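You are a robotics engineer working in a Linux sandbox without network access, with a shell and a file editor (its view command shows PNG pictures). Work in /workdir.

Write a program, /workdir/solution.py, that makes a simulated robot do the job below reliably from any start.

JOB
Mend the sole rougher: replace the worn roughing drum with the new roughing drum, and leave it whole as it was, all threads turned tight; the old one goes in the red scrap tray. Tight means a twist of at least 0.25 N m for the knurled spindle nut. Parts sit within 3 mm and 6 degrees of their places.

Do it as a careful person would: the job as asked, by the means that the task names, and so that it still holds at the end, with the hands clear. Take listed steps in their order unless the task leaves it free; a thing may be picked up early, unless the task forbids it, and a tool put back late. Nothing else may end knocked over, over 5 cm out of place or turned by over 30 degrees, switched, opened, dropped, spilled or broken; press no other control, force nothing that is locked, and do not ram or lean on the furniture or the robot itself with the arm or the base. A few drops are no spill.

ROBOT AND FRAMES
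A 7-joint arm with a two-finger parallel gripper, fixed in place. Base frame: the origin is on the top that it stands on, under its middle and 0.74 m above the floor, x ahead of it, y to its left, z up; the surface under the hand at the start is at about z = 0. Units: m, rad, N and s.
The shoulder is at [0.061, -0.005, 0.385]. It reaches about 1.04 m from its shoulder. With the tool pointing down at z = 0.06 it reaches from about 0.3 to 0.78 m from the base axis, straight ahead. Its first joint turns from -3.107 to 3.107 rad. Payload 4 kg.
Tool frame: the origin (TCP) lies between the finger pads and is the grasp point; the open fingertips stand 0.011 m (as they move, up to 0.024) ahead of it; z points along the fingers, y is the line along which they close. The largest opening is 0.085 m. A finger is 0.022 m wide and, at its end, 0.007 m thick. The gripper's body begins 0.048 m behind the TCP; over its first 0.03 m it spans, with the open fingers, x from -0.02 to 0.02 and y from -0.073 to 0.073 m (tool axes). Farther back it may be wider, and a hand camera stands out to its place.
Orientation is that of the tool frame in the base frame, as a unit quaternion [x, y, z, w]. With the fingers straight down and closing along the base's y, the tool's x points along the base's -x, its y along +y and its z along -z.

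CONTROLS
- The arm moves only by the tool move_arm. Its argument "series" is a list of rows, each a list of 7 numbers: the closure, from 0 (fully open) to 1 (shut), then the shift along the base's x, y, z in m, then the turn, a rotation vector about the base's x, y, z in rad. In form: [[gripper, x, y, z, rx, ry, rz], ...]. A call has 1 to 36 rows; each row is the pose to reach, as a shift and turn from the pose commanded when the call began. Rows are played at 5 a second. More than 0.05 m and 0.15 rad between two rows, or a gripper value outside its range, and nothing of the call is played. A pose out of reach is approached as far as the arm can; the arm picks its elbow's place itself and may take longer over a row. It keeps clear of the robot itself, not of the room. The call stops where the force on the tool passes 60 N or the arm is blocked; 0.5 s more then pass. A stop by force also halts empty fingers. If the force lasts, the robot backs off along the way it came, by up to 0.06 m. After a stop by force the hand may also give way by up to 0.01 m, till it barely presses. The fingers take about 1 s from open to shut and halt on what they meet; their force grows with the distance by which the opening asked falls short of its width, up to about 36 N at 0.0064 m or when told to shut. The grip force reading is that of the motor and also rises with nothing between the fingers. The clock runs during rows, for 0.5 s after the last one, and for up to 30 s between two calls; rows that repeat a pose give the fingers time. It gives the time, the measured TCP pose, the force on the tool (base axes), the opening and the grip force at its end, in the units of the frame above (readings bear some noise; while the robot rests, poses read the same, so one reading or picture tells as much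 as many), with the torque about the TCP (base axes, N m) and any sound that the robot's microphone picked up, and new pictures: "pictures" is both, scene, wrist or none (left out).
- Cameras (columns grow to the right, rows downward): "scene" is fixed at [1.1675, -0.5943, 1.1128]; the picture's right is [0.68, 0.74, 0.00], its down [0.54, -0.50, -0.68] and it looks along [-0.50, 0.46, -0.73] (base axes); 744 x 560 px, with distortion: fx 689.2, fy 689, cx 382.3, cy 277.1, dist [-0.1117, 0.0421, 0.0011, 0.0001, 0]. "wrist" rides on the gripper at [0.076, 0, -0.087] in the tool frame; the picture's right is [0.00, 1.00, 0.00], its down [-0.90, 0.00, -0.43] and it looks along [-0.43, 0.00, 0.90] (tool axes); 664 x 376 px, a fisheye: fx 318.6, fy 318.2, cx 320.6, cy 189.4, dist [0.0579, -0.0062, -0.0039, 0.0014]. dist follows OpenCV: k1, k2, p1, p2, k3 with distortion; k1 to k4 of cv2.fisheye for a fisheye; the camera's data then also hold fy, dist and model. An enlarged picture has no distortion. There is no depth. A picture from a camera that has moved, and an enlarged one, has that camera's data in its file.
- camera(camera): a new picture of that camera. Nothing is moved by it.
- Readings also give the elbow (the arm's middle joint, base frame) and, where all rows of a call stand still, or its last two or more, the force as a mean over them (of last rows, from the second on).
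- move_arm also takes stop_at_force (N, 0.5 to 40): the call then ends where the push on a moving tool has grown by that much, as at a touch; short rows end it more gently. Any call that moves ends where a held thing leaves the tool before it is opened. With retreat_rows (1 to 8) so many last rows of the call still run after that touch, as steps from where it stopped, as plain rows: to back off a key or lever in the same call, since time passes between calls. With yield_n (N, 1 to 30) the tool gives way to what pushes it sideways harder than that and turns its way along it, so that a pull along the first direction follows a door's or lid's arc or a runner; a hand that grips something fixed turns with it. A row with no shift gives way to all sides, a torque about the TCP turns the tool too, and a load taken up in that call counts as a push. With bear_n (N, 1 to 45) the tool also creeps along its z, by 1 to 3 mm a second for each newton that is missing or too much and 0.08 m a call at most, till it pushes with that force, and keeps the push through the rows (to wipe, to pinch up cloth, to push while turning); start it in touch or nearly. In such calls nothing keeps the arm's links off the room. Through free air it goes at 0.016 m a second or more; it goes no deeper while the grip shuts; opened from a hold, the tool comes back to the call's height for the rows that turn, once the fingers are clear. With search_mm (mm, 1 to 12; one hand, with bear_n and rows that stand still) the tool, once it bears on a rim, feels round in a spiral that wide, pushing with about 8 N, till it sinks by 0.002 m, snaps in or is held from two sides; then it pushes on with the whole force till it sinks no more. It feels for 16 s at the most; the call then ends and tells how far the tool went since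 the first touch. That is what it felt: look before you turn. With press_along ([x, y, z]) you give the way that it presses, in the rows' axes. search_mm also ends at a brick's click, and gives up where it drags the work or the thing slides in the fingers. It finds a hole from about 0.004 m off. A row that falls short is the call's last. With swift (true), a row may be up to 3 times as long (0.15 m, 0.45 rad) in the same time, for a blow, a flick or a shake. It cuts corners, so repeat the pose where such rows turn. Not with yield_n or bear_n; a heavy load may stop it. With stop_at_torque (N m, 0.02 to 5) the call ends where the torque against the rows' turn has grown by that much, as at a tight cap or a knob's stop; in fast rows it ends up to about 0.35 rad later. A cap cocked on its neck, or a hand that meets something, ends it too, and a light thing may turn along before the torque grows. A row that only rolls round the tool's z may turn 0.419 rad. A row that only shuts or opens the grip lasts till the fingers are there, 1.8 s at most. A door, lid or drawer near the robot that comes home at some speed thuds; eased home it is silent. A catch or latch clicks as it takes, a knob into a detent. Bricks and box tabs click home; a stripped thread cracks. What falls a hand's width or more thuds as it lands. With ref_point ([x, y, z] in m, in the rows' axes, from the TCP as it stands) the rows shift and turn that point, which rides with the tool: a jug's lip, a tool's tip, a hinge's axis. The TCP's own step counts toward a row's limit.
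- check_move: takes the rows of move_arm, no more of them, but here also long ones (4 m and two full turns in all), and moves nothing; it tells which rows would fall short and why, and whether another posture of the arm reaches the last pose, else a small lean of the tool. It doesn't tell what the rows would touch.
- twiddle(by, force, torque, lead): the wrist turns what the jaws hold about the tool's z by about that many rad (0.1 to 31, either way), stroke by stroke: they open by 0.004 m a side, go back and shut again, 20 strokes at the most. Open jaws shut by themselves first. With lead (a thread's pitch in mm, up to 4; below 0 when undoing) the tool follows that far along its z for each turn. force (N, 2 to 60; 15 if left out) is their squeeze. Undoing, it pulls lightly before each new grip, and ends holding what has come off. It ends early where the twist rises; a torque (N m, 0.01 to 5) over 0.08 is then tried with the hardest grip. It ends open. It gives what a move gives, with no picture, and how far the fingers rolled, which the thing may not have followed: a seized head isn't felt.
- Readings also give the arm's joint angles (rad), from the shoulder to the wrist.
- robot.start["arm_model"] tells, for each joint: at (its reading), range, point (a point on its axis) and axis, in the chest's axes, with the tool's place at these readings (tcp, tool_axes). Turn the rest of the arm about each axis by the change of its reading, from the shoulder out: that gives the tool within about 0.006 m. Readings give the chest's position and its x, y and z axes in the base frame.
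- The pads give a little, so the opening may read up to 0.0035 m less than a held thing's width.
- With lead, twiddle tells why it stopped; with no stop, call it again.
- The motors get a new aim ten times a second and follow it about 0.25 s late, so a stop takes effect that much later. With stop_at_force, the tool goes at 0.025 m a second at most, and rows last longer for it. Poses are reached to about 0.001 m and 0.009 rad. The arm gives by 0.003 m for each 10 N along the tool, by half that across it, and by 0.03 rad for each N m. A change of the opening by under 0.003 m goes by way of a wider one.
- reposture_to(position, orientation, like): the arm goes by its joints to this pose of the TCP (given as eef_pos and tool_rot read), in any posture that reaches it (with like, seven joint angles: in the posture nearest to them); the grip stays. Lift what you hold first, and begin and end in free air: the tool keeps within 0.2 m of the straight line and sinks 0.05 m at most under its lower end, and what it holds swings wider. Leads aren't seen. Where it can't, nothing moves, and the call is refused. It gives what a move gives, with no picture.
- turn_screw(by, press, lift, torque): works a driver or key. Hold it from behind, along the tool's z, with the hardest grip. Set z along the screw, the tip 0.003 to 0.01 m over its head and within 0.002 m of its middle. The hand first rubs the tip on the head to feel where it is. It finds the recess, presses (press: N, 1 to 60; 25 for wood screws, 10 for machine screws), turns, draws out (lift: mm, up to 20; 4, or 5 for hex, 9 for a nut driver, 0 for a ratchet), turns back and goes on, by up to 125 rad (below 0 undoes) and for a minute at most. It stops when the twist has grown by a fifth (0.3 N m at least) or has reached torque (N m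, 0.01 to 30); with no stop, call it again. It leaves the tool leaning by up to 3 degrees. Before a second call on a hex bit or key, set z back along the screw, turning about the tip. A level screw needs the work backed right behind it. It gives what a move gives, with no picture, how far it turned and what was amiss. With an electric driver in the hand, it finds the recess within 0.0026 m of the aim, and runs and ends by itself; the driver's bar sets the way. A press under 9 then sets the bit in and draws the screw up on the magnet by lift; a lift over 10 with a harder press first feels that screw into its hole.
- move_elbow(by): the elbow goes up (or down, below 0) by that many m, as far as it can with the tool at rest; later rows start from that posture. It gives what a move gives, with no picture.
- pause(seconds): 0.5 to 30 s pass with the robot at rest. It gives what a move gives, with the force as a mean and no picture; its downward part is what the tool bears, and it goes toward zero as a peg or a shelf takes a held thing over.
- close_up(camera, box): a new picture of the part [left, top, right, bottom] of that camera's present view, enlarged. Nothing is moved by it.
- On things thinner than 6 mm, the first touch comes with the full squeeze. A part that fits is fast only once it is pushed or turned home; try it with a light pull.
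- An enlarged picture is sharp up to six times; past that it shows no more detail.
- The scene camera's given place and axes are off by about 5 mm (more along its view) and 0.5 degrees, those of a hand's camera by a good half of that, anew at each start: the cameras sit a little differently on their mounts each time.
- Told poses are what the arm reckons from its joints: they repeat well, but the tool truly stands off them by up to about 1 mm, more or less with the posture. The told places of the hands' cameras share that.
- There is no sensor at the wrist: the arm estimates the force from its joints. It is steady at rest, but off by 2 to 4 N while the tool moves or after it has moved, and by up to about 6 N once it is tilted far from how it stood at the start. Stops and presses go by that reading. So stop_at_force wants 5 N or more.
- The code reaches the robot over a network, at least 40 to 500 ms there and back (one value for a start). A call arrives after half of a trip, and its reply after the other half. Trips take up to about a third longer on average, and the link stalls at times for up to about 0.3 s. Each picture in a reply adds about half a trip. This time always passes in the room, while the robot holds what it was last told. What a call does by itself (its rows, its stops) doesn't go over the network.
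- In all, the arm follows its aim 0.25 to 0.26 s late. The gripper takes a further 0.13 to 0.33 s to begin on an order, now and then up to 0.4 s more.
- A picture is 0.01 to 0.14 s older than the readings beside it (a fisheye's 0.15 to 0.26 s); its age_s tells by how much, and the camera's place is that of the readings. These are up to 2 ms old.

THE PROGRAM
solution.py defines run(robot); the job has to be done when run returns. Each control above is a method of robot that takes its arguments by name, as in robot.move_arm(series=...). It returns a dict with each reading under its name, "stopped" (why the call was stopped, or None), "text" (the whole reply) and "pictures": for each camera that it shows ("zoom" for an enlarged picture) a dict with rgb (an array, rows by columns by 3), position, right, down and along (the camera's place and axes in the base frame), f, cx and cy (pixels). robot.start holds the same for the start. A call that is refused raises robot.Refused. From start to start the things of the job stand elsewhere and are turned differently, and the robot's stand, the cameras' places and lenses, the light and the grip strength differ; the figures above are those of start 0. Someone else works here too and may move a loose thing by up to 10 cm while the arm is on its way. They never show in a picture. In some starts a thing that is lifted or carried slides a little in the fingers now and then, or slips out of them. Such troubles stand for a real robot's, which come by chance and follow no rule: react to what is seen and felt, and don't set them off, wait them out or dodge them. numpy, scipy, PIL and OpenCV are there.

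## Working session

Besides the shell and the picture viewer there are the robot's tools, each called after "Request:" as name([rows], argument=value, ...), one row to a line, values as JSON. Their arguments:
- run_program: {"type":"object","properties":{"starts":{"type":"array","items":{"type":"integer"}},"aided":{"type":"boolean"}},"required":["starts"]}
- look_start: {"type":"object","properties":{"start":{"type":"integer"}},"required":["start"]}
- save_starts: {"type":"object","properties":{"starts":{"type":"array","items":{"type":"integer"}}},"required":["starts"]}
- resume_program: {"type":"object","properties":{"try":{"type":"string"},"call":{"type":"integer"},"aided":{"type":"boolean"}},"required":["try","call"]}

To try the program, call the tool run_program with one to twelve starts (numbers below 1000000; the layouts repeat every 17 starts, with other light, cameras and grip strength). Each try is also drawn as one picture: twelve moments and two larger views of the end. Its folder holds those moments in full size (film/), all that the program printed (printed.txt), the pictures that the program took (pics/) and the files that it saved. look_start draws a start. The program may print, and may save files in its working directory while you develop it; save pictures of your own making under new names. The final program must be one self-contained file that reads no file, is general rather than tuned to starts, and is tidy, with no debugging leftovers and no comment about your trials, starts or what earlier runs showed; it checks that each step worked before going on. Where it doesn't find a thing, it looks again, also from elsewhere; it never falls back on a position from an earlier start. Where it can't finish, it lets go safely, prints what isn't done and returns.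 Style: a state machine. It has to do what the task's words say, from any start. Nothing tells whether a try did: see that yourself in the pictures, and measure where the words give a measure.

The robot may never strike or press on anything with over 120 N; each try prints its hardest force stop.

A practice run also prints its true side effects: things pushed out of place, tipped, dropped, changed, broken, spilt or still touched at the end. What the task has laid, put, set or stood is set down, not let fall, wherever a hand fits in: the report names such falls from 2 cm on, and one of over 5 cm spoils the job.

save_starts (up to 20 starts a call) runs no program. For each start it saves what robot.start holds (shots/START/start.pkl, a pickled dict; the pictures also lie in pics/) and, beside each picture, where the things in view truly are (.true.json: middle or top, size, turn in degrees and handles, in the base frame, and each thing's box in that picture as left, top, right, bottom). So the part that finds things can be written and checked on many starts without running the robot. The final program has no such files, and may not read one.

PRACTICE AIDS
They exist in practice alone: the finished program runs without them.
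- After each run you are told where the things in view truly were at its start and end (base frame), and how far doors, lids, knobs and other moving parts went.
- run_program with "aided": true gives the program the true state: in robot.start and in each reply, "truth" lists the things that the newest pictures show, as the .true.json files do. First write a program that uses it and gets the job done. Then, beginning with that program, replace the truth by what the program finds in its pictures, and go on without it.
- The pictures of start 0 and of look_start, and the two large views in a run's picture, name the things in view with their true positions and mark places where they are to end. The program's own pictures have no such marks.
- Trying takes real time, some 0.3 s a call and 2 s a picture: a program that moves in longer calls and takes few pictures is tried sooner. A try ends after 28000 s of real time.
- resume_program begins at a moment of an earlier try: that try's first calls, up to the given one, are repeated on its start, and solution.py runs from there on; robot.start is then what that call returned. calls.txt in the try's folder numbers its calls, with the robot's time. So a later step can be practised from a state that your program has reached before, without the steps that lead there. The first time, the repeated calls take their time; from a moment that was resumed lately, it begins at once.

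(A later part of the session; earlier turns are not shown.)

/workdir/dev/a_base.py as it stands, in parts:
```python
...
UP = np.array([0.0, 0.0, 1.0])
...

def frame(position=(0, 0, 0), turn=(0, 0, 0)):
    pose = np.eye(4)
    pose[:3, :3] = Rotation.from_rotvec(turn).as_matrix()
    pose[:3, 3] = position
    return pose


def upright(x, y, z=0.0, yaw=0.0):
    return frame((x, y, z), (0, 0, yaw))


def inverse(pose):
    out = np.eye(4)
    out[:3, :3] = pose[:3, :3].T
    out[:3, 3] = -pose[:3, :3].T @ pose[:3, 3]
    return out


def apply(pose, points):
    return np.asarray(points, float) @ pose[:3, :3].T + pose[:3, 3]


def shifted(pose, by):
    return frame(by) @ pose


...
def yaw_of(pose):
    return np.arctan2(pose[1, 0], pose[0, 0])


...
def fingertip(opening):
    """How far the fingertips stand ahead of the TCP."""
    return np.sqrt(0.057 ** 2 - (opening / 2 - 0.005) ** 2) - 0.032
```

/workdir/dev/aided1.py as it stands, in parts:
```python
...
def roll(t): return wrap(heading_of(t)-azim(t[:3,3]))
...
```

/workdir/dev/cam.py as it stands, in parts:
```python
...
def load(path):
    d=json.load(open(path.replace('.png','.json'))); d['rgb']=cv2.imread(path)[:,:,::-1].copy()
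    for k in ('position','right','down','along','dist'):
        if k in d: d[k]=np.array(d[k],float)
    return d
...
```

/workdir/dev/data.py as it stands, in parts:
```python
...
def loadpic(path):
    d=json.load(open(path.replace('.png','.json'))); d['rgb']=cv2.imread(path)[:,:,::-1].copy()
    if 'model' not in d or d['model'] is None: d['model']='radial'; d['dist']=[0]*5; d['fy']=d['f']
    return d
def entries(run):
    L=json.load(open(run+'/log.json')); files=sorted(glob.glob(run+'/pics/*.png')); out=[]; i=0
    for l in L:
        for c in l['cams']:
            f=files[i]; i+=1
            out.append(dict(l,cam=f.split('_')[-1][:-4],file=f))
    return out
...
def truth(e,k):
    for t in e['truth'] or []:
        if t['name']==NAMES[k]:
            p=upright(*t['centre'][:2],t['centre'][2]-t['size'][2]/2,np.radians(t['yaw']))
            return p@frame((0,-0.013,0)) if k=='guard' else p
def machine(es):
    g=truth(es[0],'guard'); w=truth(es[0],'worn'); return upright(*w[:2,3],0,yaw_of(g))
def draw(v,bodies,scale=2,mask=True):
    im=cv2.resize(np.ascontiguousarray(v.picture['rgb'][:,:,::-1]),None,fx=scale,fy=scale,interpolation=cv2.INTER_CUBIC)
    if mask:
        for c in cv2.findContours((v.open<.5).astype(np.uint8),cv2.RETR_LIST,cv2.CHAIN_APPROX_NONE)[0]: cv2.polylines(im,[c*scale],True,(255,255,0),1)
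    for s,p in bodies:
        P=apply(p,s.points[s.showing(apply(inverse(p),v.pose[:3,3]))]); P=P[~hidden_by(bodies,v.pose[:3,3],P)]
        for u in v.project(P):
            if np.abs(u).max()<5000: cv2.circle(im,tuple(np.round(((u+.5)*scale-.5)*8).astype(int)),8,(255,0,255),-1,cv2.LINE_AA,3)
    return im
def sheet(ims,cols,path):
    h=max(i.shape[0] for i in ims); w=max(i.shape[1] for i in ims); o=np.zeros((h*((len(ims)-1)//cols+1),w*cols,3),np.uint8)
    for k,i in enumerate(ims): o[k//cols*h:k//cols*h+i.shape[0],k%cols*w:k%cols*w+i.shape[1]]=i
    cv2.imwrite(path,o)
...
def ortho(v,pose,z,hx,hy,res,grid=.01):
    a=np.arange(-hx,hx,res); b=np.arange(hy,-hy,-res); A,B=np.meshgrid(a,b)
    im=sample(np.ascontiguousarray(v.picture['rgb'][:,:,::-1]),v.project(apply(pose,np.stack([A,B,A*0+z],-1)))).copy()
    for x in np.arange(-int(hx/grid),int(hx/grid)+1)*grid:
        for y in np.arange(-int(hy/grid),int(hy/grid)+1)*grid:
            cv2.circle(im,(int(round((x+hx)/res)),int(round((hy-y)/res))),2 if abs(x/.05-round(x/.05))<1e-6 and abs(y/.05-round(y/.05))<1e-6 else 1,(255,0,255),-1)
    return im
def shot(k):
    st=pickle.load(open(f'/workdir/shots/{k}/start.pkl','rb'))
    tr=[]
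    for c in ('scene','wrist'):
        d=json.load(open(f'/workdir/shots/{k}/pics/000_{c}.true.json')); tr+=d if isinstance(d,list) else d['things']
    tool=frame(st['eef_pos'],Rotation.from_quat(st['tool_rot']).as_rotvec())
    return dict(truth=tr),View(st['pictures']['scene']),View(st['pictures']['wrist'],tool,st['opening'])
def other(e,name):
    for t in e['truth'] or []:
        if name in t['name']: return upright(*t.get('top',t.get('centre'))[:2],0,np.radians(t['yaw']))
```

```bash
cd /workdir && cat > dev/b_shapes.py <<'E'


# ---------------------------------------------------------------- shapes, built of convex prisms

COLOURS = {  # ranges of hue (degrees), saturation and brightness
    "yellow": ((30, 65), (0.45, 1), (0.12, 1)), "teal": ((60, 205), (0.07, 0.55), (0.15, 0.9)),
    "red": ((-15, 22), (0.45, 1), (0.15, 1)), "blue": ((192, 240), (0.3, 1), (0.12, 1)),
    "dark": ((-30, 330), (0, 0.4), (0, 0.52)), "grey": ((-30, 330), (0, 0.17), (0.2, 1)),
    "pale": ((-30, 330), (0, 0.35), (0.45, 1)), "table": ((15, 65), (0.1, 0.4), (0.3, 1))}


def circle(radius, corners=32, start=0.0, end=None):
    angles = np.linspace(start, start + 2 * np.pi if end is None else end, corners, endpoint=end is not None)
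    return radius * np.column_stack([np.cos(angles), np.sin(angles)])


def oblong(half_x, half_y, rounding=0.0, middle=(0, 0)):
    signs = ((1, 1), (-1, 1), (-1, -1), (1, -1))
    arcs = [circle(rounding, 5 if rounding else 1, k * np.pi / 2, (k + 1) * np.pi / 2) for k in range(4)]
    inner = np.array([half_x, half_y]) - rounding
    return np.vstack([arc + inner * sign for arc, sign in zip(arcs, signs)]) + middle


def trace(outline, height, step):
    """Evenly spaced points round an outline, with its direction and outward normal at each."""
    sides = np.roll(outline, -1, 0) - outline
    lengths = np.linalg.norm(sides, axis=1)
    starts = np.cumsum(lengths) - lengths
    count = max(12, int(lengths.sum() / step))
    run = (np.arange(count) + 0.5) * lengths.sum() / count
    side = np.searchsorted(starts, run) - 1
    along = np.column_stack([sides[side] / lengths[side, None], np.zeros(count)])
    points = np.column_stack([outline[side], np.full(count, height)]) + along * (run - starts[side])[:, None]
    return points, along, np.cross(along, UP)


class Prism:
    """A convex solid: its planes, samples of its edges (point, direction, the two normals that meet there)
    and coloured patches (point, normal) on its side and ends. A hole is an outline drawn on both ends."""

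    def __init__(self, outline, bottom, top, side=None, ends=None, hole=None, step=0.003, pose=np.eye(4)):
        walls = np.cross(np.column_stack([np.roll(outline, -1, 0) - outline, np.zeros(len(outline))]), UP)
        walls /= np.linalg.norm(walls, axis=1, keepdims=True)
        edges, creases, patches, colours = [], [], [], []
        for height, facing in ((top, UP), (bottom, -UP)):
            edges += [(point, along, facing, out) for point, along, out in zip(*trace(outline, height, step))]
            if hole is not None:
                edges += [(point, along, facing, facing) for point, along, _ in zip(*trace(hole, height, step))]
            if ends:
                points = trace(0.72 * outline + 0.28 * outline.mean(0), height, 4 * step)[0]
                patches += [(point, facing) for point in points]
                colours += [list(COLOURS).index(ends)] * len(points)
        if side:
            points, _, outs = trace(outline, (bottom + top) / 2, 4 * step)
            patches += zip(points, outs)
            colours += [list(COLOURS).index(side)] * len(points)
        creases += [True] * len(edges)
        for corner, before, after in zip(outline, np.roll(walls, 1, 0), walls):
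            for height in np.arange(bottom + step, top - step / 2, step):
                edges.append((np.r_[corner, height], UP, before, after))
                creases.append(before @ after < 0.6)
        self.creases, self.colours = np.array(creases), np.array(colours, int)
        self.edges = np.reshape(edges, (-1, 4, 3)) @ pose[:3, :3].T
        self.patches = np.reshape(patches, (-1, 2, 3)) @ pose[:3, :3].T
        self.edges[:, 0] += pose[:3, 3]
        self.patches[:, 0] += pose[:3, 3]
        self.normals = np.vstack([walls, UP, -UP]) @ pose[:3, :3].T
        self.offsets = np.r_[(walls[:, :2] * outline).sum(1), top, -bottom] + self.normals @ pose[:3, 3]

    def distance(self, points):
        return (points @ self.normals.T - self.offsets).max(-1)

    def hides(self, eye, points):
        rate = (eye - points) @ self.normals.T + 1e-12
        crossing = (self.offsets - 0.0006 - points @ self.normals.T) / rate
        return np.where(rate < 0, crossing, 0).max(1, initial=0) < np.where(rate > 0, crossing, 1).min(1)


class Shape:
    def __init__(self, *prisms):
        self.prisms = prisms
        edges, creases, patches, colours = (np.concatenate([getattr(prism, name) for prism in prisms])
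                                            for name in ("edges", "creases", "patches", "colours"))
        bare = self.distance(edges[:, 0]) > -0.0004
        self.edges, self.creases, self.points = edges[bare], creases[bare], edges[bare, 0]
        bare = self.distance(patches[:, 0] + 0.001 * patches[:, 1]) > 0
        self.patches, self.colours = patches[bare], colours[bare]
        self.middle = (self.points.min(0) + self.points.max(0)) / 2
        self.radius = np.linalg.norm(self.points - self.middle, axis=1).max()

    def distance(self, points):
        return np.min([prism.distance(points) for prism in self.prisms], 0)

    def hides(self, eye, points):
        return np.any([prism.hides(eye, points) for prism in self.prisms], 0)

    def edges_facing(self, eye):
        """Creases show from either side, curved walls only at their outline."""
        first, second = (((eye - self.points) * self.edges[:, k]).sum(1) > 0 for k in (2, 3))
        return self.edges[np.where(self.creases, first | second, first ^ second)]

    def patches_facing(self, eye):
        rays = eye - self.patches[:, 0]
        facing = (rays * self.patches[:, 1]).sum(1) > 0.3 * np.linalg.norm(rays, axis=1)
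        return self.patches[facing, 0], self.colours[facing]


def distance_to(bodies, points):
    """Distance of points from the nearest of some (shape, pose) bodies."""
    return np.min([shape.distance(apply(inverse(pose), points)) for shape, pose in bodies], 0)


def hidden_by(bodies, eye, points):
    hidden = np.zeros(len(points), bool)
    for shape, pose in bodies:
        hidden |= shape.hides(apply(inverse(pose), eye), apply(inverse(pose), points))
    return hidden


def ring(radius, bottom, top, side=None, ends=None, corners=32):
    return Prism(circle(radius, corners), bottom, top, side, ends, circle(0.0072, 16), 0.002)


def guard_prisms(foot):
    ears = [Prism(oblong(0.0138, 0.0113, 0.003, (x, 0)), foot, foot + 0.006, hole=circle(0.0054, 12) + (x, 0))
            for x in (-0.0623, 0.0623)]
    return [Prism(circle(0.0508, 24, -np.pi / 6, 7 * np.pi / 6), foot, foot + 0.1275, "yellow", "yellow", step=0.004),
            Prism(oblong(0.021, 0.0067, 0.002, (0, 0.0117)), foot + 0.126, foot + 0.1457), *ears]


BASE = Shape(Prism(oblong(0.1048, 0.0743, 0.010), 0, 0.004, step=0.006),
             Prism(oblong(0.0831, 0.069, 0.006), 0.002, 0.032, None, "teal", step=0.006))
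MACHINE = Shape(*BASE.prisms, *guard_prisms(0.034))
GUARD = Shape(*guard_prisms(0))
NUT = Shape(ring(0.019, 0.004, 0.018, "dark", "dark", corners=10), ring(0.011, 0, 0.005))
FLANGE = Shape(ring(0.021, 0, 0.012, None, "grey"))
BRUSH = Shape(ring(0.036, 0, 0.012, None, "yellow"), ring(0.018, 0.011, 0.024))
SPACER = Shape(ring(0.015, 0, 0.014, "blue", "blue"))
WORN_DRUM = Shape(ring(0.0265, 0, 0.036, None, "dark"))
NEW_DRUM = Shape(ring(0.0265, 0, 0.036, "red", "dark"))
TRAY = Shape(Prism(oblong(0.065, 0.065, 0.012), 0, 0.040, "red", "red", oblong(0.062, 0.062, 0.010), 0.005))
LEAFLET = Shape(Prism(oblong(0.21, 0.1485, middle=(0, 0.1485)), -0.002, 0, None, "pale", step=0.012,
                      pose=frame((0, -0.0965, 0), (1.1, 0, 0))))
E
cat > dev/c_sight.py <<'E'


# ---------------------------------------------------------------- seeing

def look_up(image, pixels):
    columns, rows = (np.clip(pixels[..., k] + 0.5, 0, image.shape[1 - k] - 1).astype(int) for k in (0, 1))
    return image[rows, columns]


class View:
    """One picture with its camera; a picture from the wrist also knows where the fingers hide things."""

    def __init__(self, picture, tool=None, opening=None, mount=np.eye(4)):
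        self.lens, self.pose, self.grains = picture, frame(picture["position"]), {}
        axes = np.column_stack([picture[name] for name in ("right", "down", "along")])
        self.pose[:3, :3] = Rotation.from_matrix(axes).as_matrix()
        self.pose = self.pose @ mount
        image = cv2.GaussianBlur(np.asarray(picture["rgb"], np.float32), (0, 0), 0.6)
        self.slopes = [cv2.Scharr(image, -1, *axis) / 32 for axis in ((1, 0), (0, 1))]
        self.open = np.zeros(image.shape[:2], np.uint8)
        self.open[3:-3, 3:-3] = 1
        if tool is not None:
            self.mask_fingers(tool, opening)
        shades = cv2.cvtColor(cv2.GaussianBlur(image, (0, 0), 0.8) / 255, cv2.COLOR_RGB2HSV).clip(0, (360, 1, 1))
        shades[..., 0] = (shades[..., 0] + 30) % 360 - 30
        self.colours = sum((cv2.inRange(shades, *np.transpose(ranges)) & self.open).astype(int) << bit
                           for bit, ranges in enumerate(COLOURS.values()))

    def mask_fingers(self, tool, opening):
        half, tip = opening / 2, fingertip(opening)
        for sign in (-1, 1):
            for box in (((-0.012, 0.012), (half - 0.0005, half + 0.009), (tip - 0.040, tip + 0.001)),
                        ((-0.016, 0.016), (half + 0.004, half + 0.018), (tip - 0.050, tip - 0.014)),
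                        ((-0.022, 0.022), (half / 2 - 0.005, half / 2 + 0.055), (-0.060, tip - 0.040))):
                corners = np.array(list(itertools.product(*box))) * (1, sign, 1)
                hull = cv2.convexHull(self.project(apply(tool, corners)).round().astype(np.int32))
                cv2.fillConvexPoly(self.open, hull, 0)

    def project(self, points, mount=np.eye(4)):
        local = apply(inverse(self.pose @ mount), points)
        depth = np.maximum(local[..., 2], 1e-4)
        x, y = local[..., 0] / depth, local[..., 1] / depth
        square, k = x * x + y * y, self.lens["dist"]
        if self.lens["model"] == "fisheye":
            radius = np.sqrt(square) + 1e-9
            angle = np.arctan(radius)
            scale = angle * np.polyval([*k[::-1], 1], angle * angle) / radius
            x, y = x * scale, y * scale
        else:
            square = np.minimum(square, 1.0)
            scale = np.polyval([k[4], k[1], k[0], 1], square)
            x, y = (x * scale + 2 * k[2] * x * y + k[3] * (square + 2 * x * x),
                    y * scale + 2 * k[3] * x * y + k[2] * (square + 2 * y * y))
        return np.stack([self.lens["f"] * x + self.lens["cx"], self.lens["fy"] * y + self.lens["cy"]], -1)

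    def grain(self, blur):
        """The direction of the picture's edges, as a complex number at twice the angle of their normal."""
        if blur not in self.grains:
            dx, dy = self.slopes
            xx, xy, yy = (cv2.GaussianBlur((a * b).sum(-1) * self.open, (0, 0), blur)
                          for a, b in ((dx, dx), (dx, dy), (dy, dy)))
            self.grains[blur] = (xx - yy + 2j * xy) / (xx + yy + 60 / blur) * self.open
        return self.grains[blur]

    def scan(self, shape, pose, steps):
        """Tries the pose on a grid spanned by two steps; gives the best agreement of edges and colours, and where."""
        grid = np.array(list(itertools.product(range(-SCAN, SCAN + 1), repeat=2)))

        def pixels(points):
            at = self.project(apply(pose, points) + np.vstack([np.zeros(3), steps])[:, None])
            return at[0] + np.tensordot(grid, at[1:] - at[0], 1)

        eye = apply(inverse(pose), self.pose[:3, 3])
        patches, colours = shape.patches_facing(eye)
        colour = (look_up(self.colours, pixels(patches)) >> colours & 1).mean(1) if len(patches) else np.ones(1)
        if colour.max() < 0.3:
            return 0.0, pose
        edges = shape.edges_facing(eye)
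        edges = edges[::len(edges) // 120 + 1]
        edges = edges[~shape.hides(eye, edges[:, 0])]
        at, ahead = (self.project(apply(pose, edges[:, 0] + share * edges[:, 1])) for share in (0, 1e-4))
        direction = np.exp(-2j * np.angle((ahead - at) @ (1, 1j)))
        stride = np.linalg.norm(steps[0]) * self.lens["f"] / np.linalg.norm(eye - shape.middle)
        grain = look_up(self.grain(float(np.clip(round(0.7 * stride) / 2, 1, 4))), pixels(edges[:, 0]))
        score = -(grain * direction).real.mean(1) * np.minimum(0.3 + colour, 1)
        return score.max(), shifted(pose, grid[score.argmax()] @ steps)

    def match(self, shape, pose, others, reach, mount):
        """For the shape's visible edge samples: the sample, its normal in the picture, the nearest edge, its merit."""
        edges = shape.edges_facing(apply(inverse(pose), self.pose[:3, 3]))
        world = apply(pose, edges[:, 0])
        pixels = self.project(world, mount)
        along = self.project(world + 1e-4 * edges[:, 1] @ pose[:3, :3].T, mount) - pixels
        length = np.linalg.norm(along, axis=1)
        seen = (look_up(self.open, pixels) > 0) & (length > 0.25 * np.median(length))
        seen[seen] = ~hidden_by([(shape, pose), *others], self.pose[:3, 3], world[seen])
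        if not seen.any():
            return np.zeros((0, 3)), np.zeros((0, 2)), np.zeros((0, 2)), np.zeros(0)
        pixels, along = pixels[seen], along[seen] / length[seen, None]
        normals = along[:, ::-1] * (1, -1)
        steps = np.arange(-reach - 0.5, reach + 0.75, 0.5)
        probes = (pixels[:, None] + steps[:, None] * normals[:, None]).astype(np.float32)
        slopes = np.stack([cv2.remap(slope, probes, None, cv2.INTER_CUBIC) for slope in self.slopes], -1)
        across, askew = ((np.einsum("nsck,nk->nsc", slopes, way) ** 2).sum(-1) for way in (normals, along))
        strength = np.sqrt(np.maximum(across - 2 * askew, 0))
        before, middle, after = strength[:, :-2], strength[:, 1:-1], strength[:, 2:]
        merit = (middle >= before) * (middle > after) * middle / (middle + 8) * look_up(self.open, probes[:, 1:-1])
        best = np.argmax(merit * np.exp(-(steps[1:-1] / reach) ** 2), 1)
        before, middle, after, merit = (rows[np.arange(len(best)), best] for rows in (before, middle, after, merit))
        offsets = steps[1:-1][best] + np.clip((after - before) / (4 * (2 * middle - before - after) + 1e-6), -0.5, 0.5)
        return edges[seen, 0], normals, pixels + offsets[:, None] * normals, merit

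    def colour_share(self, shape, pose, others):
        """How well the least fitting of the shape's colours shows where it should."""
        patches, colours = shape.patches_facing(apply(inverse(pose), self.pose[:3, 3]))
        world = apply(pose, patches)
        seen = look_up(self.open, self.project(world)) > 0
        seen &= ~hidden_by([(shape, pose), *others], self.pose[:3, 3], world)
        hits = look_up(self.colours, self.project(world)) >> colours & 1
        shares = [hits[seen & (colours == bit)] for bit in set(colours)]
        return min([share.mean() for share in shares if len(share) > 2], default=0.5)


SCAN = 7
Sighting = collections.namedtuple("Sighting", "rating pose mount")


def fit(shape, pose, views, doubt, others=(), mount_doubt=(0,) * 6, reaches=(5, 3, 2, 2)):
    """Pulls a shape's edges onto those in the views. The doubts are those of the pose, along and about the
    shape's own axes, and of the camera's mount. The rating tells how much of the shape was then seen."""
    doubt = np.r_[doubt, mount_doubt]
    free, change = np.flatnonzero(doubt), np.zeros(12)

    def changed(change):
        return (pose @ frame(shape.middle + change[:3], change[3:6]) @ frame(-shape.middle),
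                frame(change[6:9], change[9:]))

    def misses(change):
        moved, mount = changed(change)
        return np.concatenate([((view.project(apply(moved, points), mount) - found) * normals).sum(1)
                               for view, (points, normals, found, _) in zip(views, matches)])

    for reach in reaches:
        moved, mount = changed(change)
        matches = [view.match(shape, moved, others, reach, mount) for view in views]
        merit = np.concatenate([match[3] for match in matches])
        if len(merit) < 20:
            return Sighting(0.0, pose, np.eye(4))
        miss, step = misses(change), np.zeros(len(free))
        slope = np.column_stack([(misses(change + 1e-6 * np.eye(12)[k]) - miss) / 1e-6 for k in free])
        for _ in range(6):
            weight = merit / (1 + ((miss + slope @ step) / (0.4 * reach)) ** 2) ** 2
            step = -np.linalg.solve((slope.T * weight) @ slope + np.diag(doubt[free] ** -2.0),
                                    (slope.T * weight) @ miss + change[free] / doubt[free] ** 2)
        change[free] += step
    moved, mount = changed(change)
    met = (np.minimum(2.5 * merit, 1) * np.exp(-(miss + slope @ step) ** 2)).sum()
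    due = sum(len(shape.edges_facing(apply(inverse(moved), view.pose[:3, 3]))) for view in views)
    colour = np.mean([view.colour_share(shape, moved, others) for view in views])
    return Sighting(met / max(len(merit), 0.45 * due) * min(0.2 + 1.3 * colour, 1), moved, mount)


def scan_step(shape):
    return np.clip(shape.radius / 12, 0.0015, 0.008)


def turns_of(shape, period=2 * np.pi):
    return np.linspace(0, period, int(np.ceil(period * shape.radius / (2.5 * scan_step(shape)))), endpoint=False)


def search(shape, view, stances, around, extent, doubt, others=()):
    """The best sighting of a shape in one of some stances (poses at the origin) within a square of the table."""
    step = scan_step(shape)
    count = int(np.ceil(extent / ((2 * SCAN + 1) * step) - 0.5))
    cells = np.array(list(itertools.product(range(-count, count + 1), repeat=2))) * (2 * SCAN + 1) * step + around[:2]
    middles = np.column_stack([cells, np.full(len(cells), apply(stances[0], shape.middle)[2])])
    gaps = cv2.distanceTransform(1 - (view.colours >> shape.colours[-1] & 1).astype(np.uint8), cv2.DIST_L2, 3)
    size = (SCAN * step + shape.radius / 2) * view.lens["f"] / np.linalg.norm(middles - view.pose[:3, 3], axis=1)
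    pixels = view.project(middles)
    inside = ((pixels > -size[:, None]) & (pixels < np.add(view.open.shape[::-1], size[:, None]))).all(1)
    scans = [view.scan(shape, shifted(stance, (*cell, 0)), step * np.eye(3)[:2])
             for cell in cells[inside & (look_up(gaps, pixels) < size)] for stance in stances]
    sightings = [Sighting(0.0, None, None)]
    for score, pose in sorted(scans, key=lambda scan: -scan[0])[:40]:
        if score > 0.1 and len(sightings) <= 8:
            if not others or distance_to(others, apply(pose, shape.points)).min() > -0.006:
                sightings.append(fit(shape, pose, [view], doubt, others))
    return max(sightings, key=lambda sighting: sighting.rating)
E
sed -i '1s/^/import collections\n/' dev/a_base.py
python3 - <<'E'
s=open('/workdir/dev/data.py').read()
s=s.replace("v.picture['rgb']","v.lens['rgb']").replace("s.points[s.showing(apply(inverse(p),v.pose[:3,3]))]","s.edges_facing(apply(inverse(p),v.pose[:3,3]))[:,0]")
s=s.replace("im=sample(np.ascontiguousarray(v.lens['rgb'][:,:,::-1]),v.project(apply(pose,np.stack([A,B,A*0+z],-1)))).copy()","im=cv2.remap(np.ascontiguousarray(v.lens['rgb'][:,:,::-1]),v.project(apply(pose,np.stack([A,B,A*0+z],-1))).astype(np.float32),None,cv2.INTER_CUBIC)")
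open('/workdir/dev/data.py','w').write(s)
E
cat > /tmp/t5.py <<'E'
exec(open('/workdir/dev/data.py').read())
def err(s,t,per=2*np.pi):
    if s.pose is None: return 'none'
    if t is None: return f'{s.rating:.2f} ?'
    return f'{s.rating:.2f} {np.linalg.norm(s.pose[:2,3]-t[:2,3])*1e3:.0f}mm {np.degrees((yaw_of(s.pose)-yaw_of(t)+per/2)%per-per/2):.0f}d'
FL=(.01,.01,.003,0,0,.1); ims=[]
for k in range(17):
    e,s,w=shot(k); m=machine([e]); out=[]
    for v in (s,w):
        t=time.time(); a=search(MACHINE,v,[upright(0,0,0,y) for y in turns_of(MACHINE)],np.zeros(2),.85,FL); t1=time.time()-t
        o=[(MACHINE,a.pose if a.rating>.4 else m)]
        b=search(TRAY,v,[upright(0,0,0,y) for y in turns_of(TRAY,np.pi/2)],m[:2,3],.55,FL,o)
        c=search(NEW_DRUM,v,[np.eye(4)],m[:2,3],.55,FL[:5]+(0,),o)
        d=search(LEAFLET,v,[upright(0,0,0,yaw_of(m)+y) for y in np.arange(-.5,.51,.07)],apply(m,(0,.25,0)),.35,FL,o)
        out.append(f'M {err(a,m)} T {err(b,other(e,"tray"),np.pi/2)} D {err(c,truth(e,"new"),1e-9)} L {err(d,other(e,"leaflet"))} [{t1:.1f} {time.time()-t:.1f}s]')
        if k in(0,1,5): ims.append(draw(v,[(x,y.pose) for x,y in ((MACHINE,a),(TRAY,b),(NEW_DRUM,c),(LEAFLET,d)) if y.pose is not None],1))
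    print(k,' | '.join(out))
sheet(ims[::2]+ims[1::2],3,'/tmp/m.png')
E
time python3 /tmp/t5.py
```

```text
0 M 0.70 15mm -0d T 0.59 16mm -1d D 0.94 16mm 0d L 0.76 ? [0.9 1.6s] | M 0.63 6mm -0d T 0.66 5mm -1d D 0.88 5mm 0d L 0.79 ? [0.7 1.2s]
1 M 0.60 2mm 1d T 0.58 6mm 1d D 0.91 5mm 0d L 0.86 10mm 1d [0.9 1.6s] | M 0.75 2mm -1d T 0.46 6mm -3d D 0.85 3mm 0d L 0.63 13mm -0d [0.4 1.0s]
2 M 0.63 5mm -0d T 0.61 7mm -0d D 0.89 5mm 0d L 0.50 ? [0.7 1.4s] | M 0.56 4mm 1d T 0.48 7mm -0d D 0.89 7mm 0d L 0.75 ? [0.5 1.0s]
3 M 0.63 6mm -0d T 0.60 8mm 0d D 0.93 5mm 0d L 0.62 31mm 3d [0.9 1.7s] | M 0.68 7mm -2d T none D 0.83 6mm 0d L 0.62 228mm 0d [0.3 0.9s]
4 M 0.69 19mm -0d T 0.42 20mm -0d D 0.92 17mm 0d L 0.68 ? [0.8 1.5s] | M 0.59 7mm -0d T none D 0.07 518mm 0d L 0.55 ? [0.6 0.9s]
5 M 0.60 7mm -0d T 0.55 9mm 1d D 0.90 7mm -0d L 0.48 24mm -5d [0.7 1.5s] | M 0.76 7mm 0d T 0.57 4mm 0d D 0.85 7mm -0d L 0.27 468mm 9d [0.3 0.8s]
6 M 0.65 10mm 0d T 0.64 6mm 0d D 0.93 9mm 0d L 0.75 15mm 1d [0.9 1.7s] | M 0.76 3mm -0d T 0.60 5mm 0d D 0.90 5mm 0d L 0.58 69mm 0d [0.4 1.1s]
7 M 0.64 11mm 0d T 0.45 13mm -1d D 0.85 15mm -0d L 0.84 ? [0.9 1.8s] | M 0.60 6mm -0d T 0.40 8mm -1d D 0.07 244mm -0d L 0.83 ? [0.8 1.4s]
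8 M 0.61 11mm 1d T 0.59 18mm 1d D 0.88 13mm -0d L 0.78 23mm -1d [0.9 1.7s] | M 0.72 2mm -1d T 0.47 8mm 3d D 0.90 4mm -0d L 0.70 8mm -1d [0.5 1.1s]
9 M 0.64 2mm 0d T 0.55 6mm 0d D 0.88 4mm -0d L 0.76 17mm -0d [1.1 1.9s] | M 0.67 5mm -0d T 0.47 13mm 3d D 0.12 336mm -0d L 0.37 22mm -0d [0.4 1.0s]
10 M 0.75 16mm -1d T 0.56 18mm -0d D 0.91 15mm 0d L 0.58 458mm 18d [0.7 1.4s] | M 0.64 2mm -1d T 0.51 3mm 0d D 0.87 4mm 0d L 0.27 401mm 18d [0.3 0.9s]
11 M 0.63 8mm -0d T 0.58 6mm -0d D 0.92 8mm -0d L 0.71 ? [0.6 1.3s] | M 0.67 4mm -0d T 0.57 4mm -0d D 0.82 7mm -0d L 0.79 ? [0.5 1.2s]
12 M 0.62 3mm -1d T 0.61 5mm 1d D 0.91 4mm 0d L 0.63 10mm -2d [0.6 1.4s] | M none T 0.58 4mm 0d D 0.86 2mm 0d L 0.52 417mm 1d [0.1 0.6s]
13 M 0.61 14mm -1d T 0.60 15mm 2d D 0.91 10mm 0d L 0.64 20mm -0d [0.7 1.4s] | M 0.72 4mm -0d T 0.50 5mm -1d D 0.83 3mm 0d L 0.85 8mm -0d [0.4 1.0s]
14 M 0.65 9mm -1d T 0.63 13mm -1d D 0.92 13mm -0d L 0.69 28mm -0d [0.8 1.5s] | M 0.80 2mm 0d T 0.50 3mm -0d D 0.86 4mm -0d L 0.83 16mm 1d [0.4 1.0s]
15 M 0.63 9mm 0d T 0.61 8mm 0d D 0.85 8mm -0d L 0.64 11mm 0d [0.8 1.5s] | M 0.65 6mm -0d T 0.55 4mm -1d D 0.82 7mm -0d L 0.34 430mm 8d [0.4 0.8s]
16 M 0.72 7mm -0d T 0.61 7mm -0d D 0.94 6mm -0d L 0.68 27mm 0d [0.8 1.5s] | M 0.46 1mm -0d T 0.50 2mm -0d D 0.84 2mm -0d L 0.24 418mm 6d [0.4 0.9s]
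real	0m44.074s
user	0m44.137s
sys	0m0.110s
```

View /tmp/m.png

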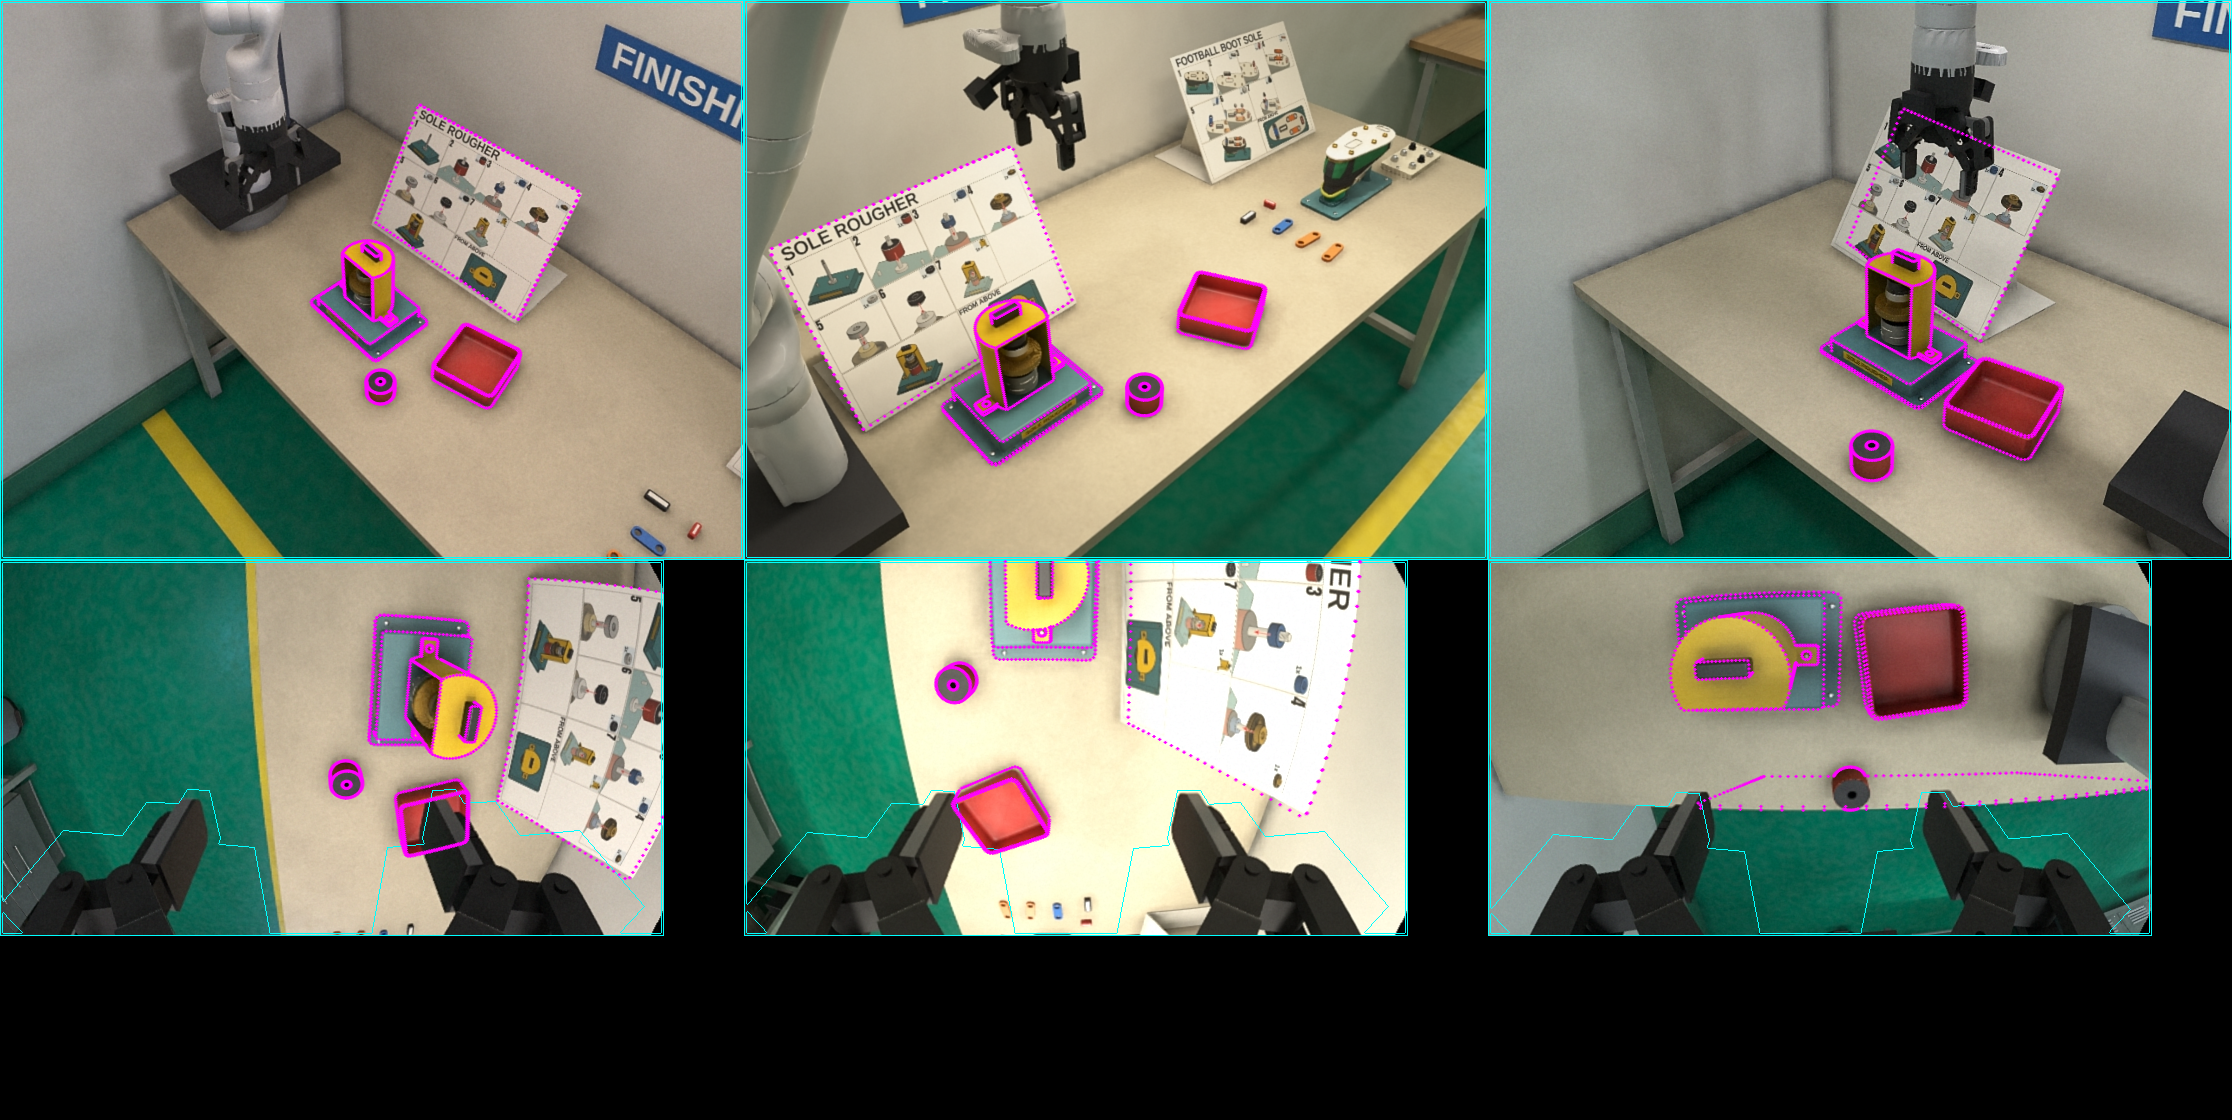

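```bash
cd /workdir && cat >> dev/data.py <<'E'
def calibrate(es):
    m=machine(es); sv=[view(e) for e in es if e['tag']=='survey']
    s=fit(MACHINE,m,sv,[.003,.003,.0003,0,0,.05],[],[.003]*3+[.006]*3,(10,8,6,4,3,2,2)); return s
def cview(e,mount):
    p=loadpic(e['file'])
    return View(p) if e['cam']=='scene' else View(p,np.array(e['tool']),e['w'],mount)
def coord(f,p,steps):
    p=list(p)
    for st in steps:
        for k in range(len(p)):
            xs=np.array([-2,-1,0,1,2])*st; ys=[]
            for x in xs: q=list(p); q[k]+=x; ys.append(f(q))
            a,b,c=np.polyfit(xs,ys,2); p[k]+=float(np.clip(-b/2/a,-2*st,2*st)) if a<0 else xs[np.argmax(ys)]
    return p
def sup(v,s,p,o=()):
    pts,n,f,m=v.match(s,p,o,2,np.eye(4)); miss=((v.project(apply(p,pts))-f)*n).sum(1); return np.minimum(2.5*m,1)*np.exp(-miss**2)
E
cat > /tmp/t6.py <<'E'
exec(open('/workdir/dev/data.py').read())
ims=[]
for run in ['/workdir/runs/010_start1','/workdir/runs/010_start5']:
    es=entries(run); c=calibrate(es); T=other(es[0],'tray'); L=[other(e,'leaflet') for e in es if other(e,'leaflet') is not None][0]
    e=[e for e in es if e['tag']=='left worn'][0]; v=cview(e,c.mount); ims.append(ortho(v,T,.04,.08,.08,.00025)); 
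    e=[e for e in es if e['tag']=='over guard'][0]; v=cview(e,c.mount); ims.append(ortho(v,T,.0,.08,.08,.00025))
    v=cview([e for e in es if e['tag']=='survey'][4],c.mount); ims.append(ortho(v,L@frame((0,-0.0965,0),(1.1,0,0))@frame((0,.15,0)),0,.25,.2,.00075,.05))
sheet(ims,3,'/tmp/m.png')
E
python3 /tmp/t6.py
```

```text
(no output)
```

View /tmp/m.png

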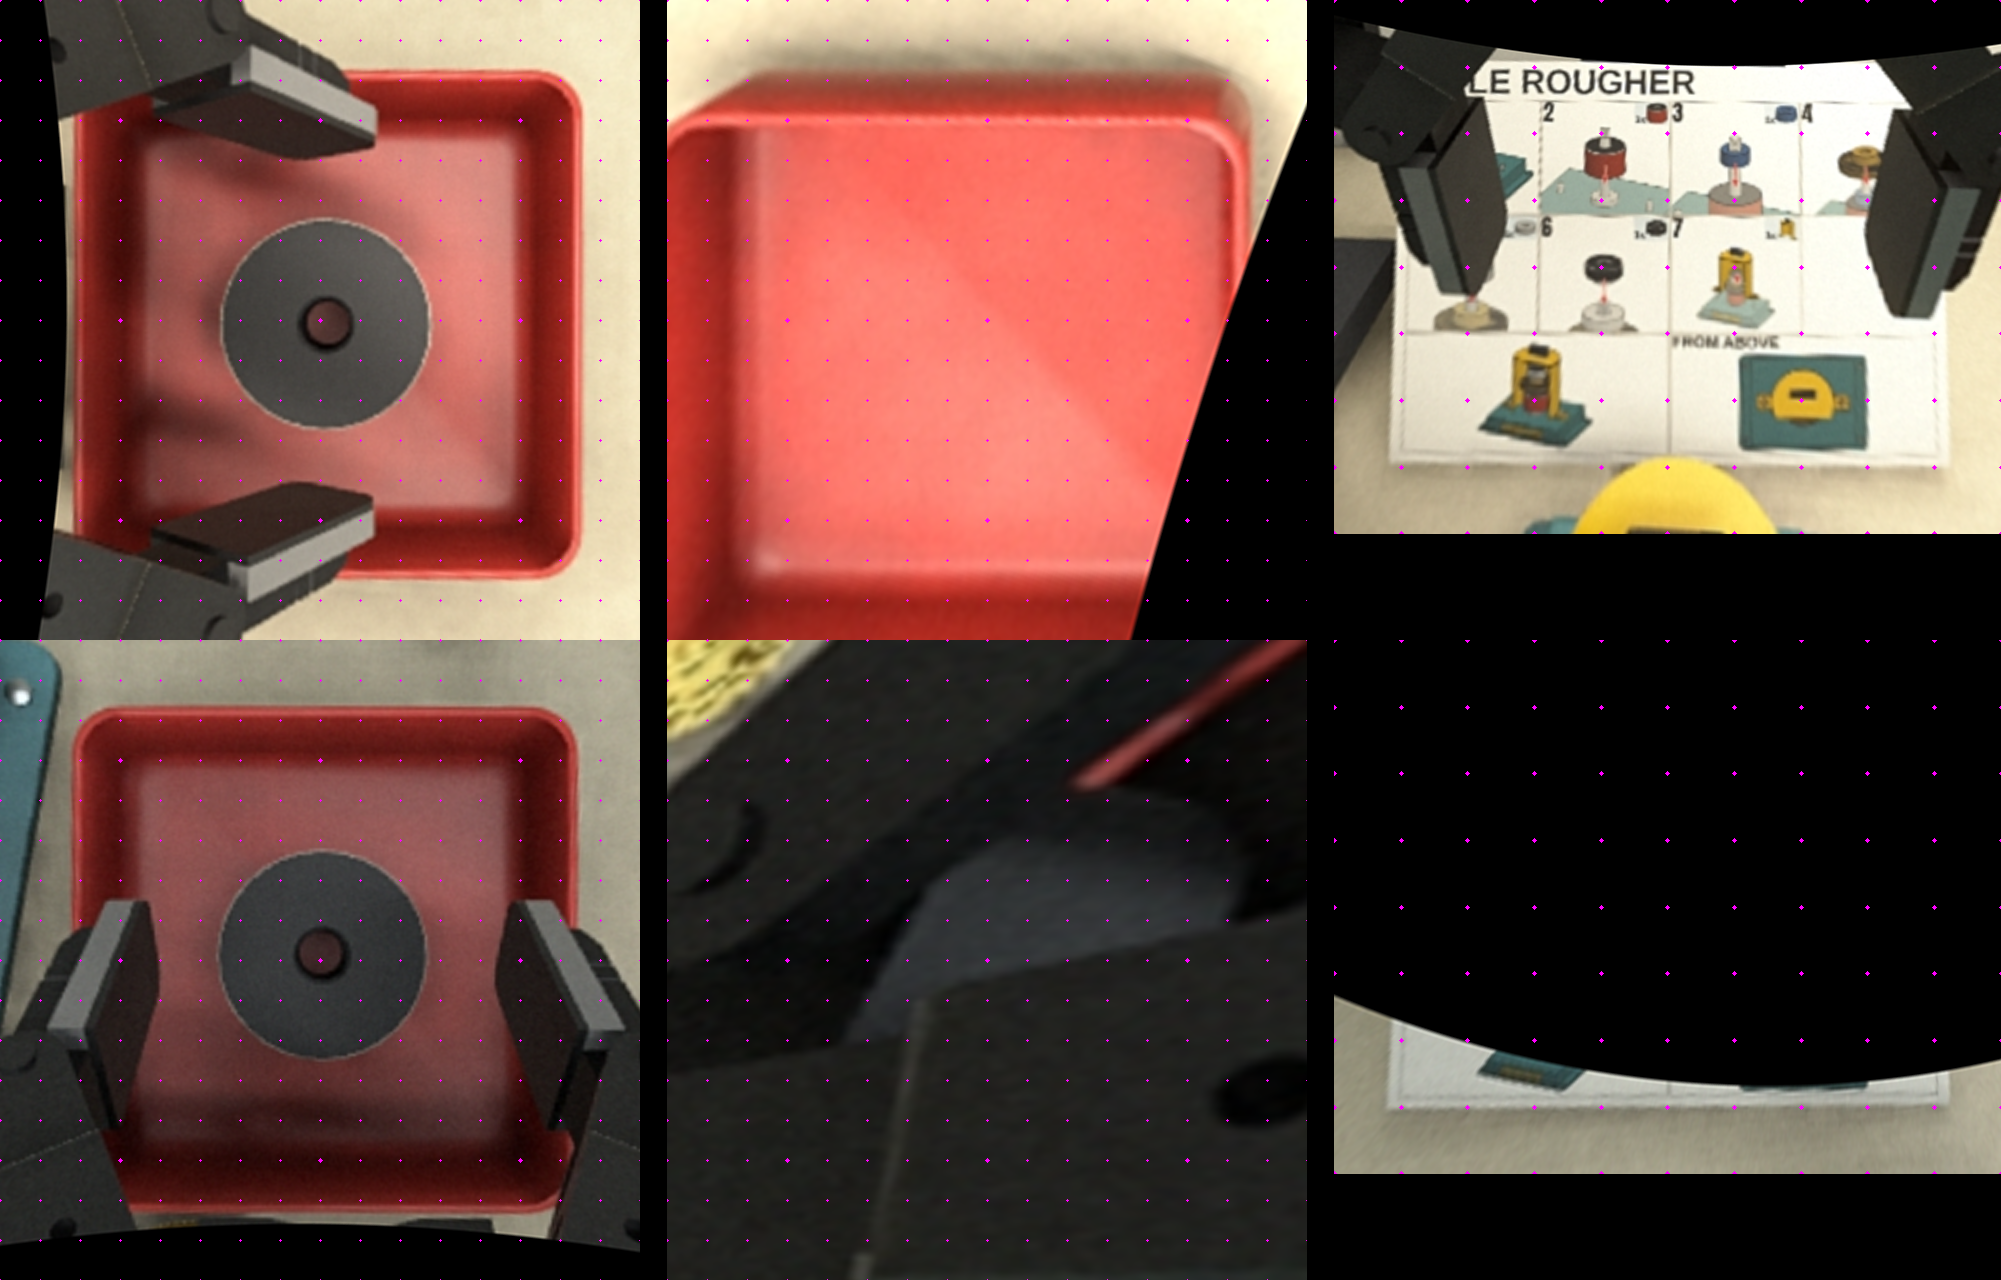

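```bash
cd /workdir && cat runs/00[3-7]*/printed.txt | grep -o "stopped in row[^']*" | sed 's/[0-9][0-9.]*/N/g' | sort | uniq -c | sort -rn | head; cat runs/0*/printed.txt | grep -o "\['[^]]*\]\|\[\"[^]]*\]" | sed 's/-\?[0-9][0-9.]*/N/g' | cut -c1-330 | sort | uniq -c | sort -rn | head -24; grep -h "down:\|short" runs/010_start1/printed.txt | cut -c1-100; python3 -c "
import pickle; s=pickle.load(open('shots/0/start.pkl','rb')); print(s.keys()); print(s['arm_model'])"
```

```text
      7 stopped in row N: the force on the tool changed by as much as was asked; the commanded pose now lies on the row
      6 stopped in row N: the force on the tool changed by as much as was asked; the commanded pose now lies on the ro
      4 stopped in row N: the force on the tool changed by as much as was asked; the commanded pose now lies on the r
     80 ["stopped in row N: the force on the tool changed by as much as was asked; the commanded pose now lies on the row's line, as far alo"]
     40 ['fingers rolled: N', 'strokes: N']
     29 ['mean force: [N, N, N]
     14 ['fingers rolled: N', 'strokes: N', 'stopped: it has come off its thread and is still held']
     14 ["stopped in row N: the force on the tool changed by as much as was asked; the commanded pose now lies on the row's line, as far al"]
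     11 ["joints allow a turn about the tool's z of: [N, N]
     10 ['out of reach, approached as far as the arm can: row N (row N: joint N, N at its end (N is at the shoulder); short by N m and N rad)']
      7 ['out of reach, approached as far as the arm can: row N (row N: joint N at its end (N is at the shoulder); short by N m and N rad)']
      7 ['fingers rolled: N', 'strokes: N', 'stopped: the twist at the wrist rose to the torque asked for']
      6 ['text']
      6 ['stopped in row N: the force on the tool changed by as much as was asked; the commanded pose now lies on the ro']
      6 ['out of reach, approached as far as the arm can: row N (row N: joint N, N at its end (N is at the shoulder); short by N m and N']
      5 ["stopped in row N: the force on the tool changed by as much as was asked; the commanded pose now lies on the row's line, as far along as the tool got"]
      4 ['stopped in row N: the force on the tool changed by as much as was asked; the commanded pose now lies on the r']
      4 ["run"]
      3 ['out of reach, approached as far as the arm can: row N (row N: joint N at its end (N is at the shoulder); short by N m and N']
      2 ['stopped']
      2 ['stopped in row N: the held thing left the tool; the commanded pose is now the measured one']
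      1 ['tilt']
      1 ['seat']
      1 ['out of reach, approached as far as the arm can: row N (row N: joint N, N, N at its end (N is at the shoulder); short by N m and N rad)']
      1 ['out of reach, approached as far as the arm can: row N (row N: joint N, N at its end (N is at the shoulder); short by N m and']
      1 ['out of reach, approached as far as the arm can: row N (row N: joint N at its end (N is at the shoulder); short by N m and N ']
      1 ["out of reach, approached as far as the arm can: row N (row N: the arm would meet the robot's body; short by N m and N rad)"]
down: t=44.7 pos=[0.671, 0.0775, 0.1547] F=[-0.5, -1.0, 2.7] w=0.014 q=[0.122, 0.963, -0.009, 1.145,
   short -0.00026490147450433654
down: t=293.6 pos=[0.3906, -0.1453, 0.0336] F=[0.1, -0.3, 1.6] w=0.0359 q=[-0.421, 0.873, -0.002, 2.
   short 2.520753705215206e-07
down: t=313.3 pos=[0.5903, -0.0842, 0.0251] F=[-0.4, -0.1, 1.6] w=0.04 q=[-0.206, 1.047, -0.079, 1.5
   short 0.0002479262014643685
down: t=334.0 pos=[0.6105, -0.1856, 0.038] F=[-0.9, 0.9, 2.3] w=0.0341 q=[-0.37, 1.086, -0.079, 1.33
   short -0.00011249859518995542
down: t=355.4 pos=[0.5286, -0.0077, 0.026] F=[-0.6, 0.0, 3.4] w=0.0283 q=[-0.079, 0.97, -0.091, 1.76
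   short -0.0002027579394463068
down: t=385.9 pos=[0.7386, -0.0883, 0.0319] F=[-1.1, 0.4, 6.3] w=0.0525 q=[-0.18, 1.164, 0.237, 1.45
   short -0.005000000000000001
down: t=417.6 pos=[0.374, -0.0015, 0.08] F=[0.7, 0.4, 3.5] w=0.0515 q=[0.595, 1.012, 0.49, 1.827, -0
down: t=419.3 pos=[0.3735, -0.0012, 0.0702] F=[0.0, 0.2, 3.9] w=0.0515 q=[0.592, 1.035, 0.485, 1.824
   short -0.00013924723186507781
down: t=447.6 pos=[0.3704, -0.0052, 0.1039] F=[1.3, -0.5, 2.8] w=0.0283 q=[-0.075, 0.644, -0.073, 2.
   short -0.00030275793944635476
down: t=471.0 pos=[0.3697, -0.0052, 0.13] F=[0.1, -2.0, 3.1] w=0.0341 q=[-0.101, 0.564, -0.103, 2.30
   short -0.00011249859518994154
down: t=492.1 pos=[0.3699, -0.005, 0.1411] F=[-0.1, 1.2, 2.2] w=0.04 q=[-0.091, 0.529, -0.098, 2.293
   short 0.0002479262014643546
down: t=511.6 pos=[0.3702, -0.005, 0.1657] F=[0.7, -1.3, 4.0] w=0.038 q=[-0.105, 0.459, -0.108, 2.27
   short 0.010321755174075797
down: t=731.8 pos=[0.3694, 0.0056, 0.2084] F=[-0.4, -0.2, 0.2] w=0.014 q=[0.175, 0.335, 0.201, 2.239
down: t=733.8 pos=[0.3697, 0.0063, 0.189] F=[-1.5, -0.4, 0.5] w=0.014 q=[0.159, 0.386, 0.182, 2.26, 
   short 3.509852549540837e-05
dict_keys(['stopped', 'text', 'time_s', 'eef_pos', 'tool_rot', 'contact_force', 'moment', 'opening', 'grasp_force', 'joint angles', 'elbow', 'chest position', 'chest axes', 'pictures', 'arm_model'])
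{'at': [0.25953, 0.31259, 0.92607, 1.61757, -0.25639, 1.33989, -2.43927], 'range': [[-3.05433, 3.05433], [-2.19911, 2.19911], [-3.05433, 3.05433], [0.03491, 2.53073], [-3.05433, 3.05433], [-2.04204, 2.04204], [-3.05433, 3.05433]], 'point': [[0.06, 0.0, -0.1283], [0.0614, -0.0052, 0.0], [0.1255, 0.0053, 0.2002], [0.1918, 0.0268, 0.3988], [0.3504, -0.0993, 0.3495], [0.4292, -0.1658, 0.3253], [0.4294, -0.1655, 0.1578]], 'axis': [[0.0, 0.0, 1.0], [-0.2567, 0.9665, 0.0], [-0.2972, -0.0789, -0.9515], [0.5808, 0.7761, -0.2458], [-0.7431, 0.6287, 0.2291], [0.6461, 0.7633, 0.0011], [-0.0005, -0.001, 1.0]], 'slides': [False, False, False, False, False, False, False], 'tcp': [0.4295, -0.1653, 0.0158], 'tool_axes': [[-1.0, 0.0002, -0.0005], [0.0002, 1.0, 0.001], [0.0005, 0.001, -1.0]]}
```

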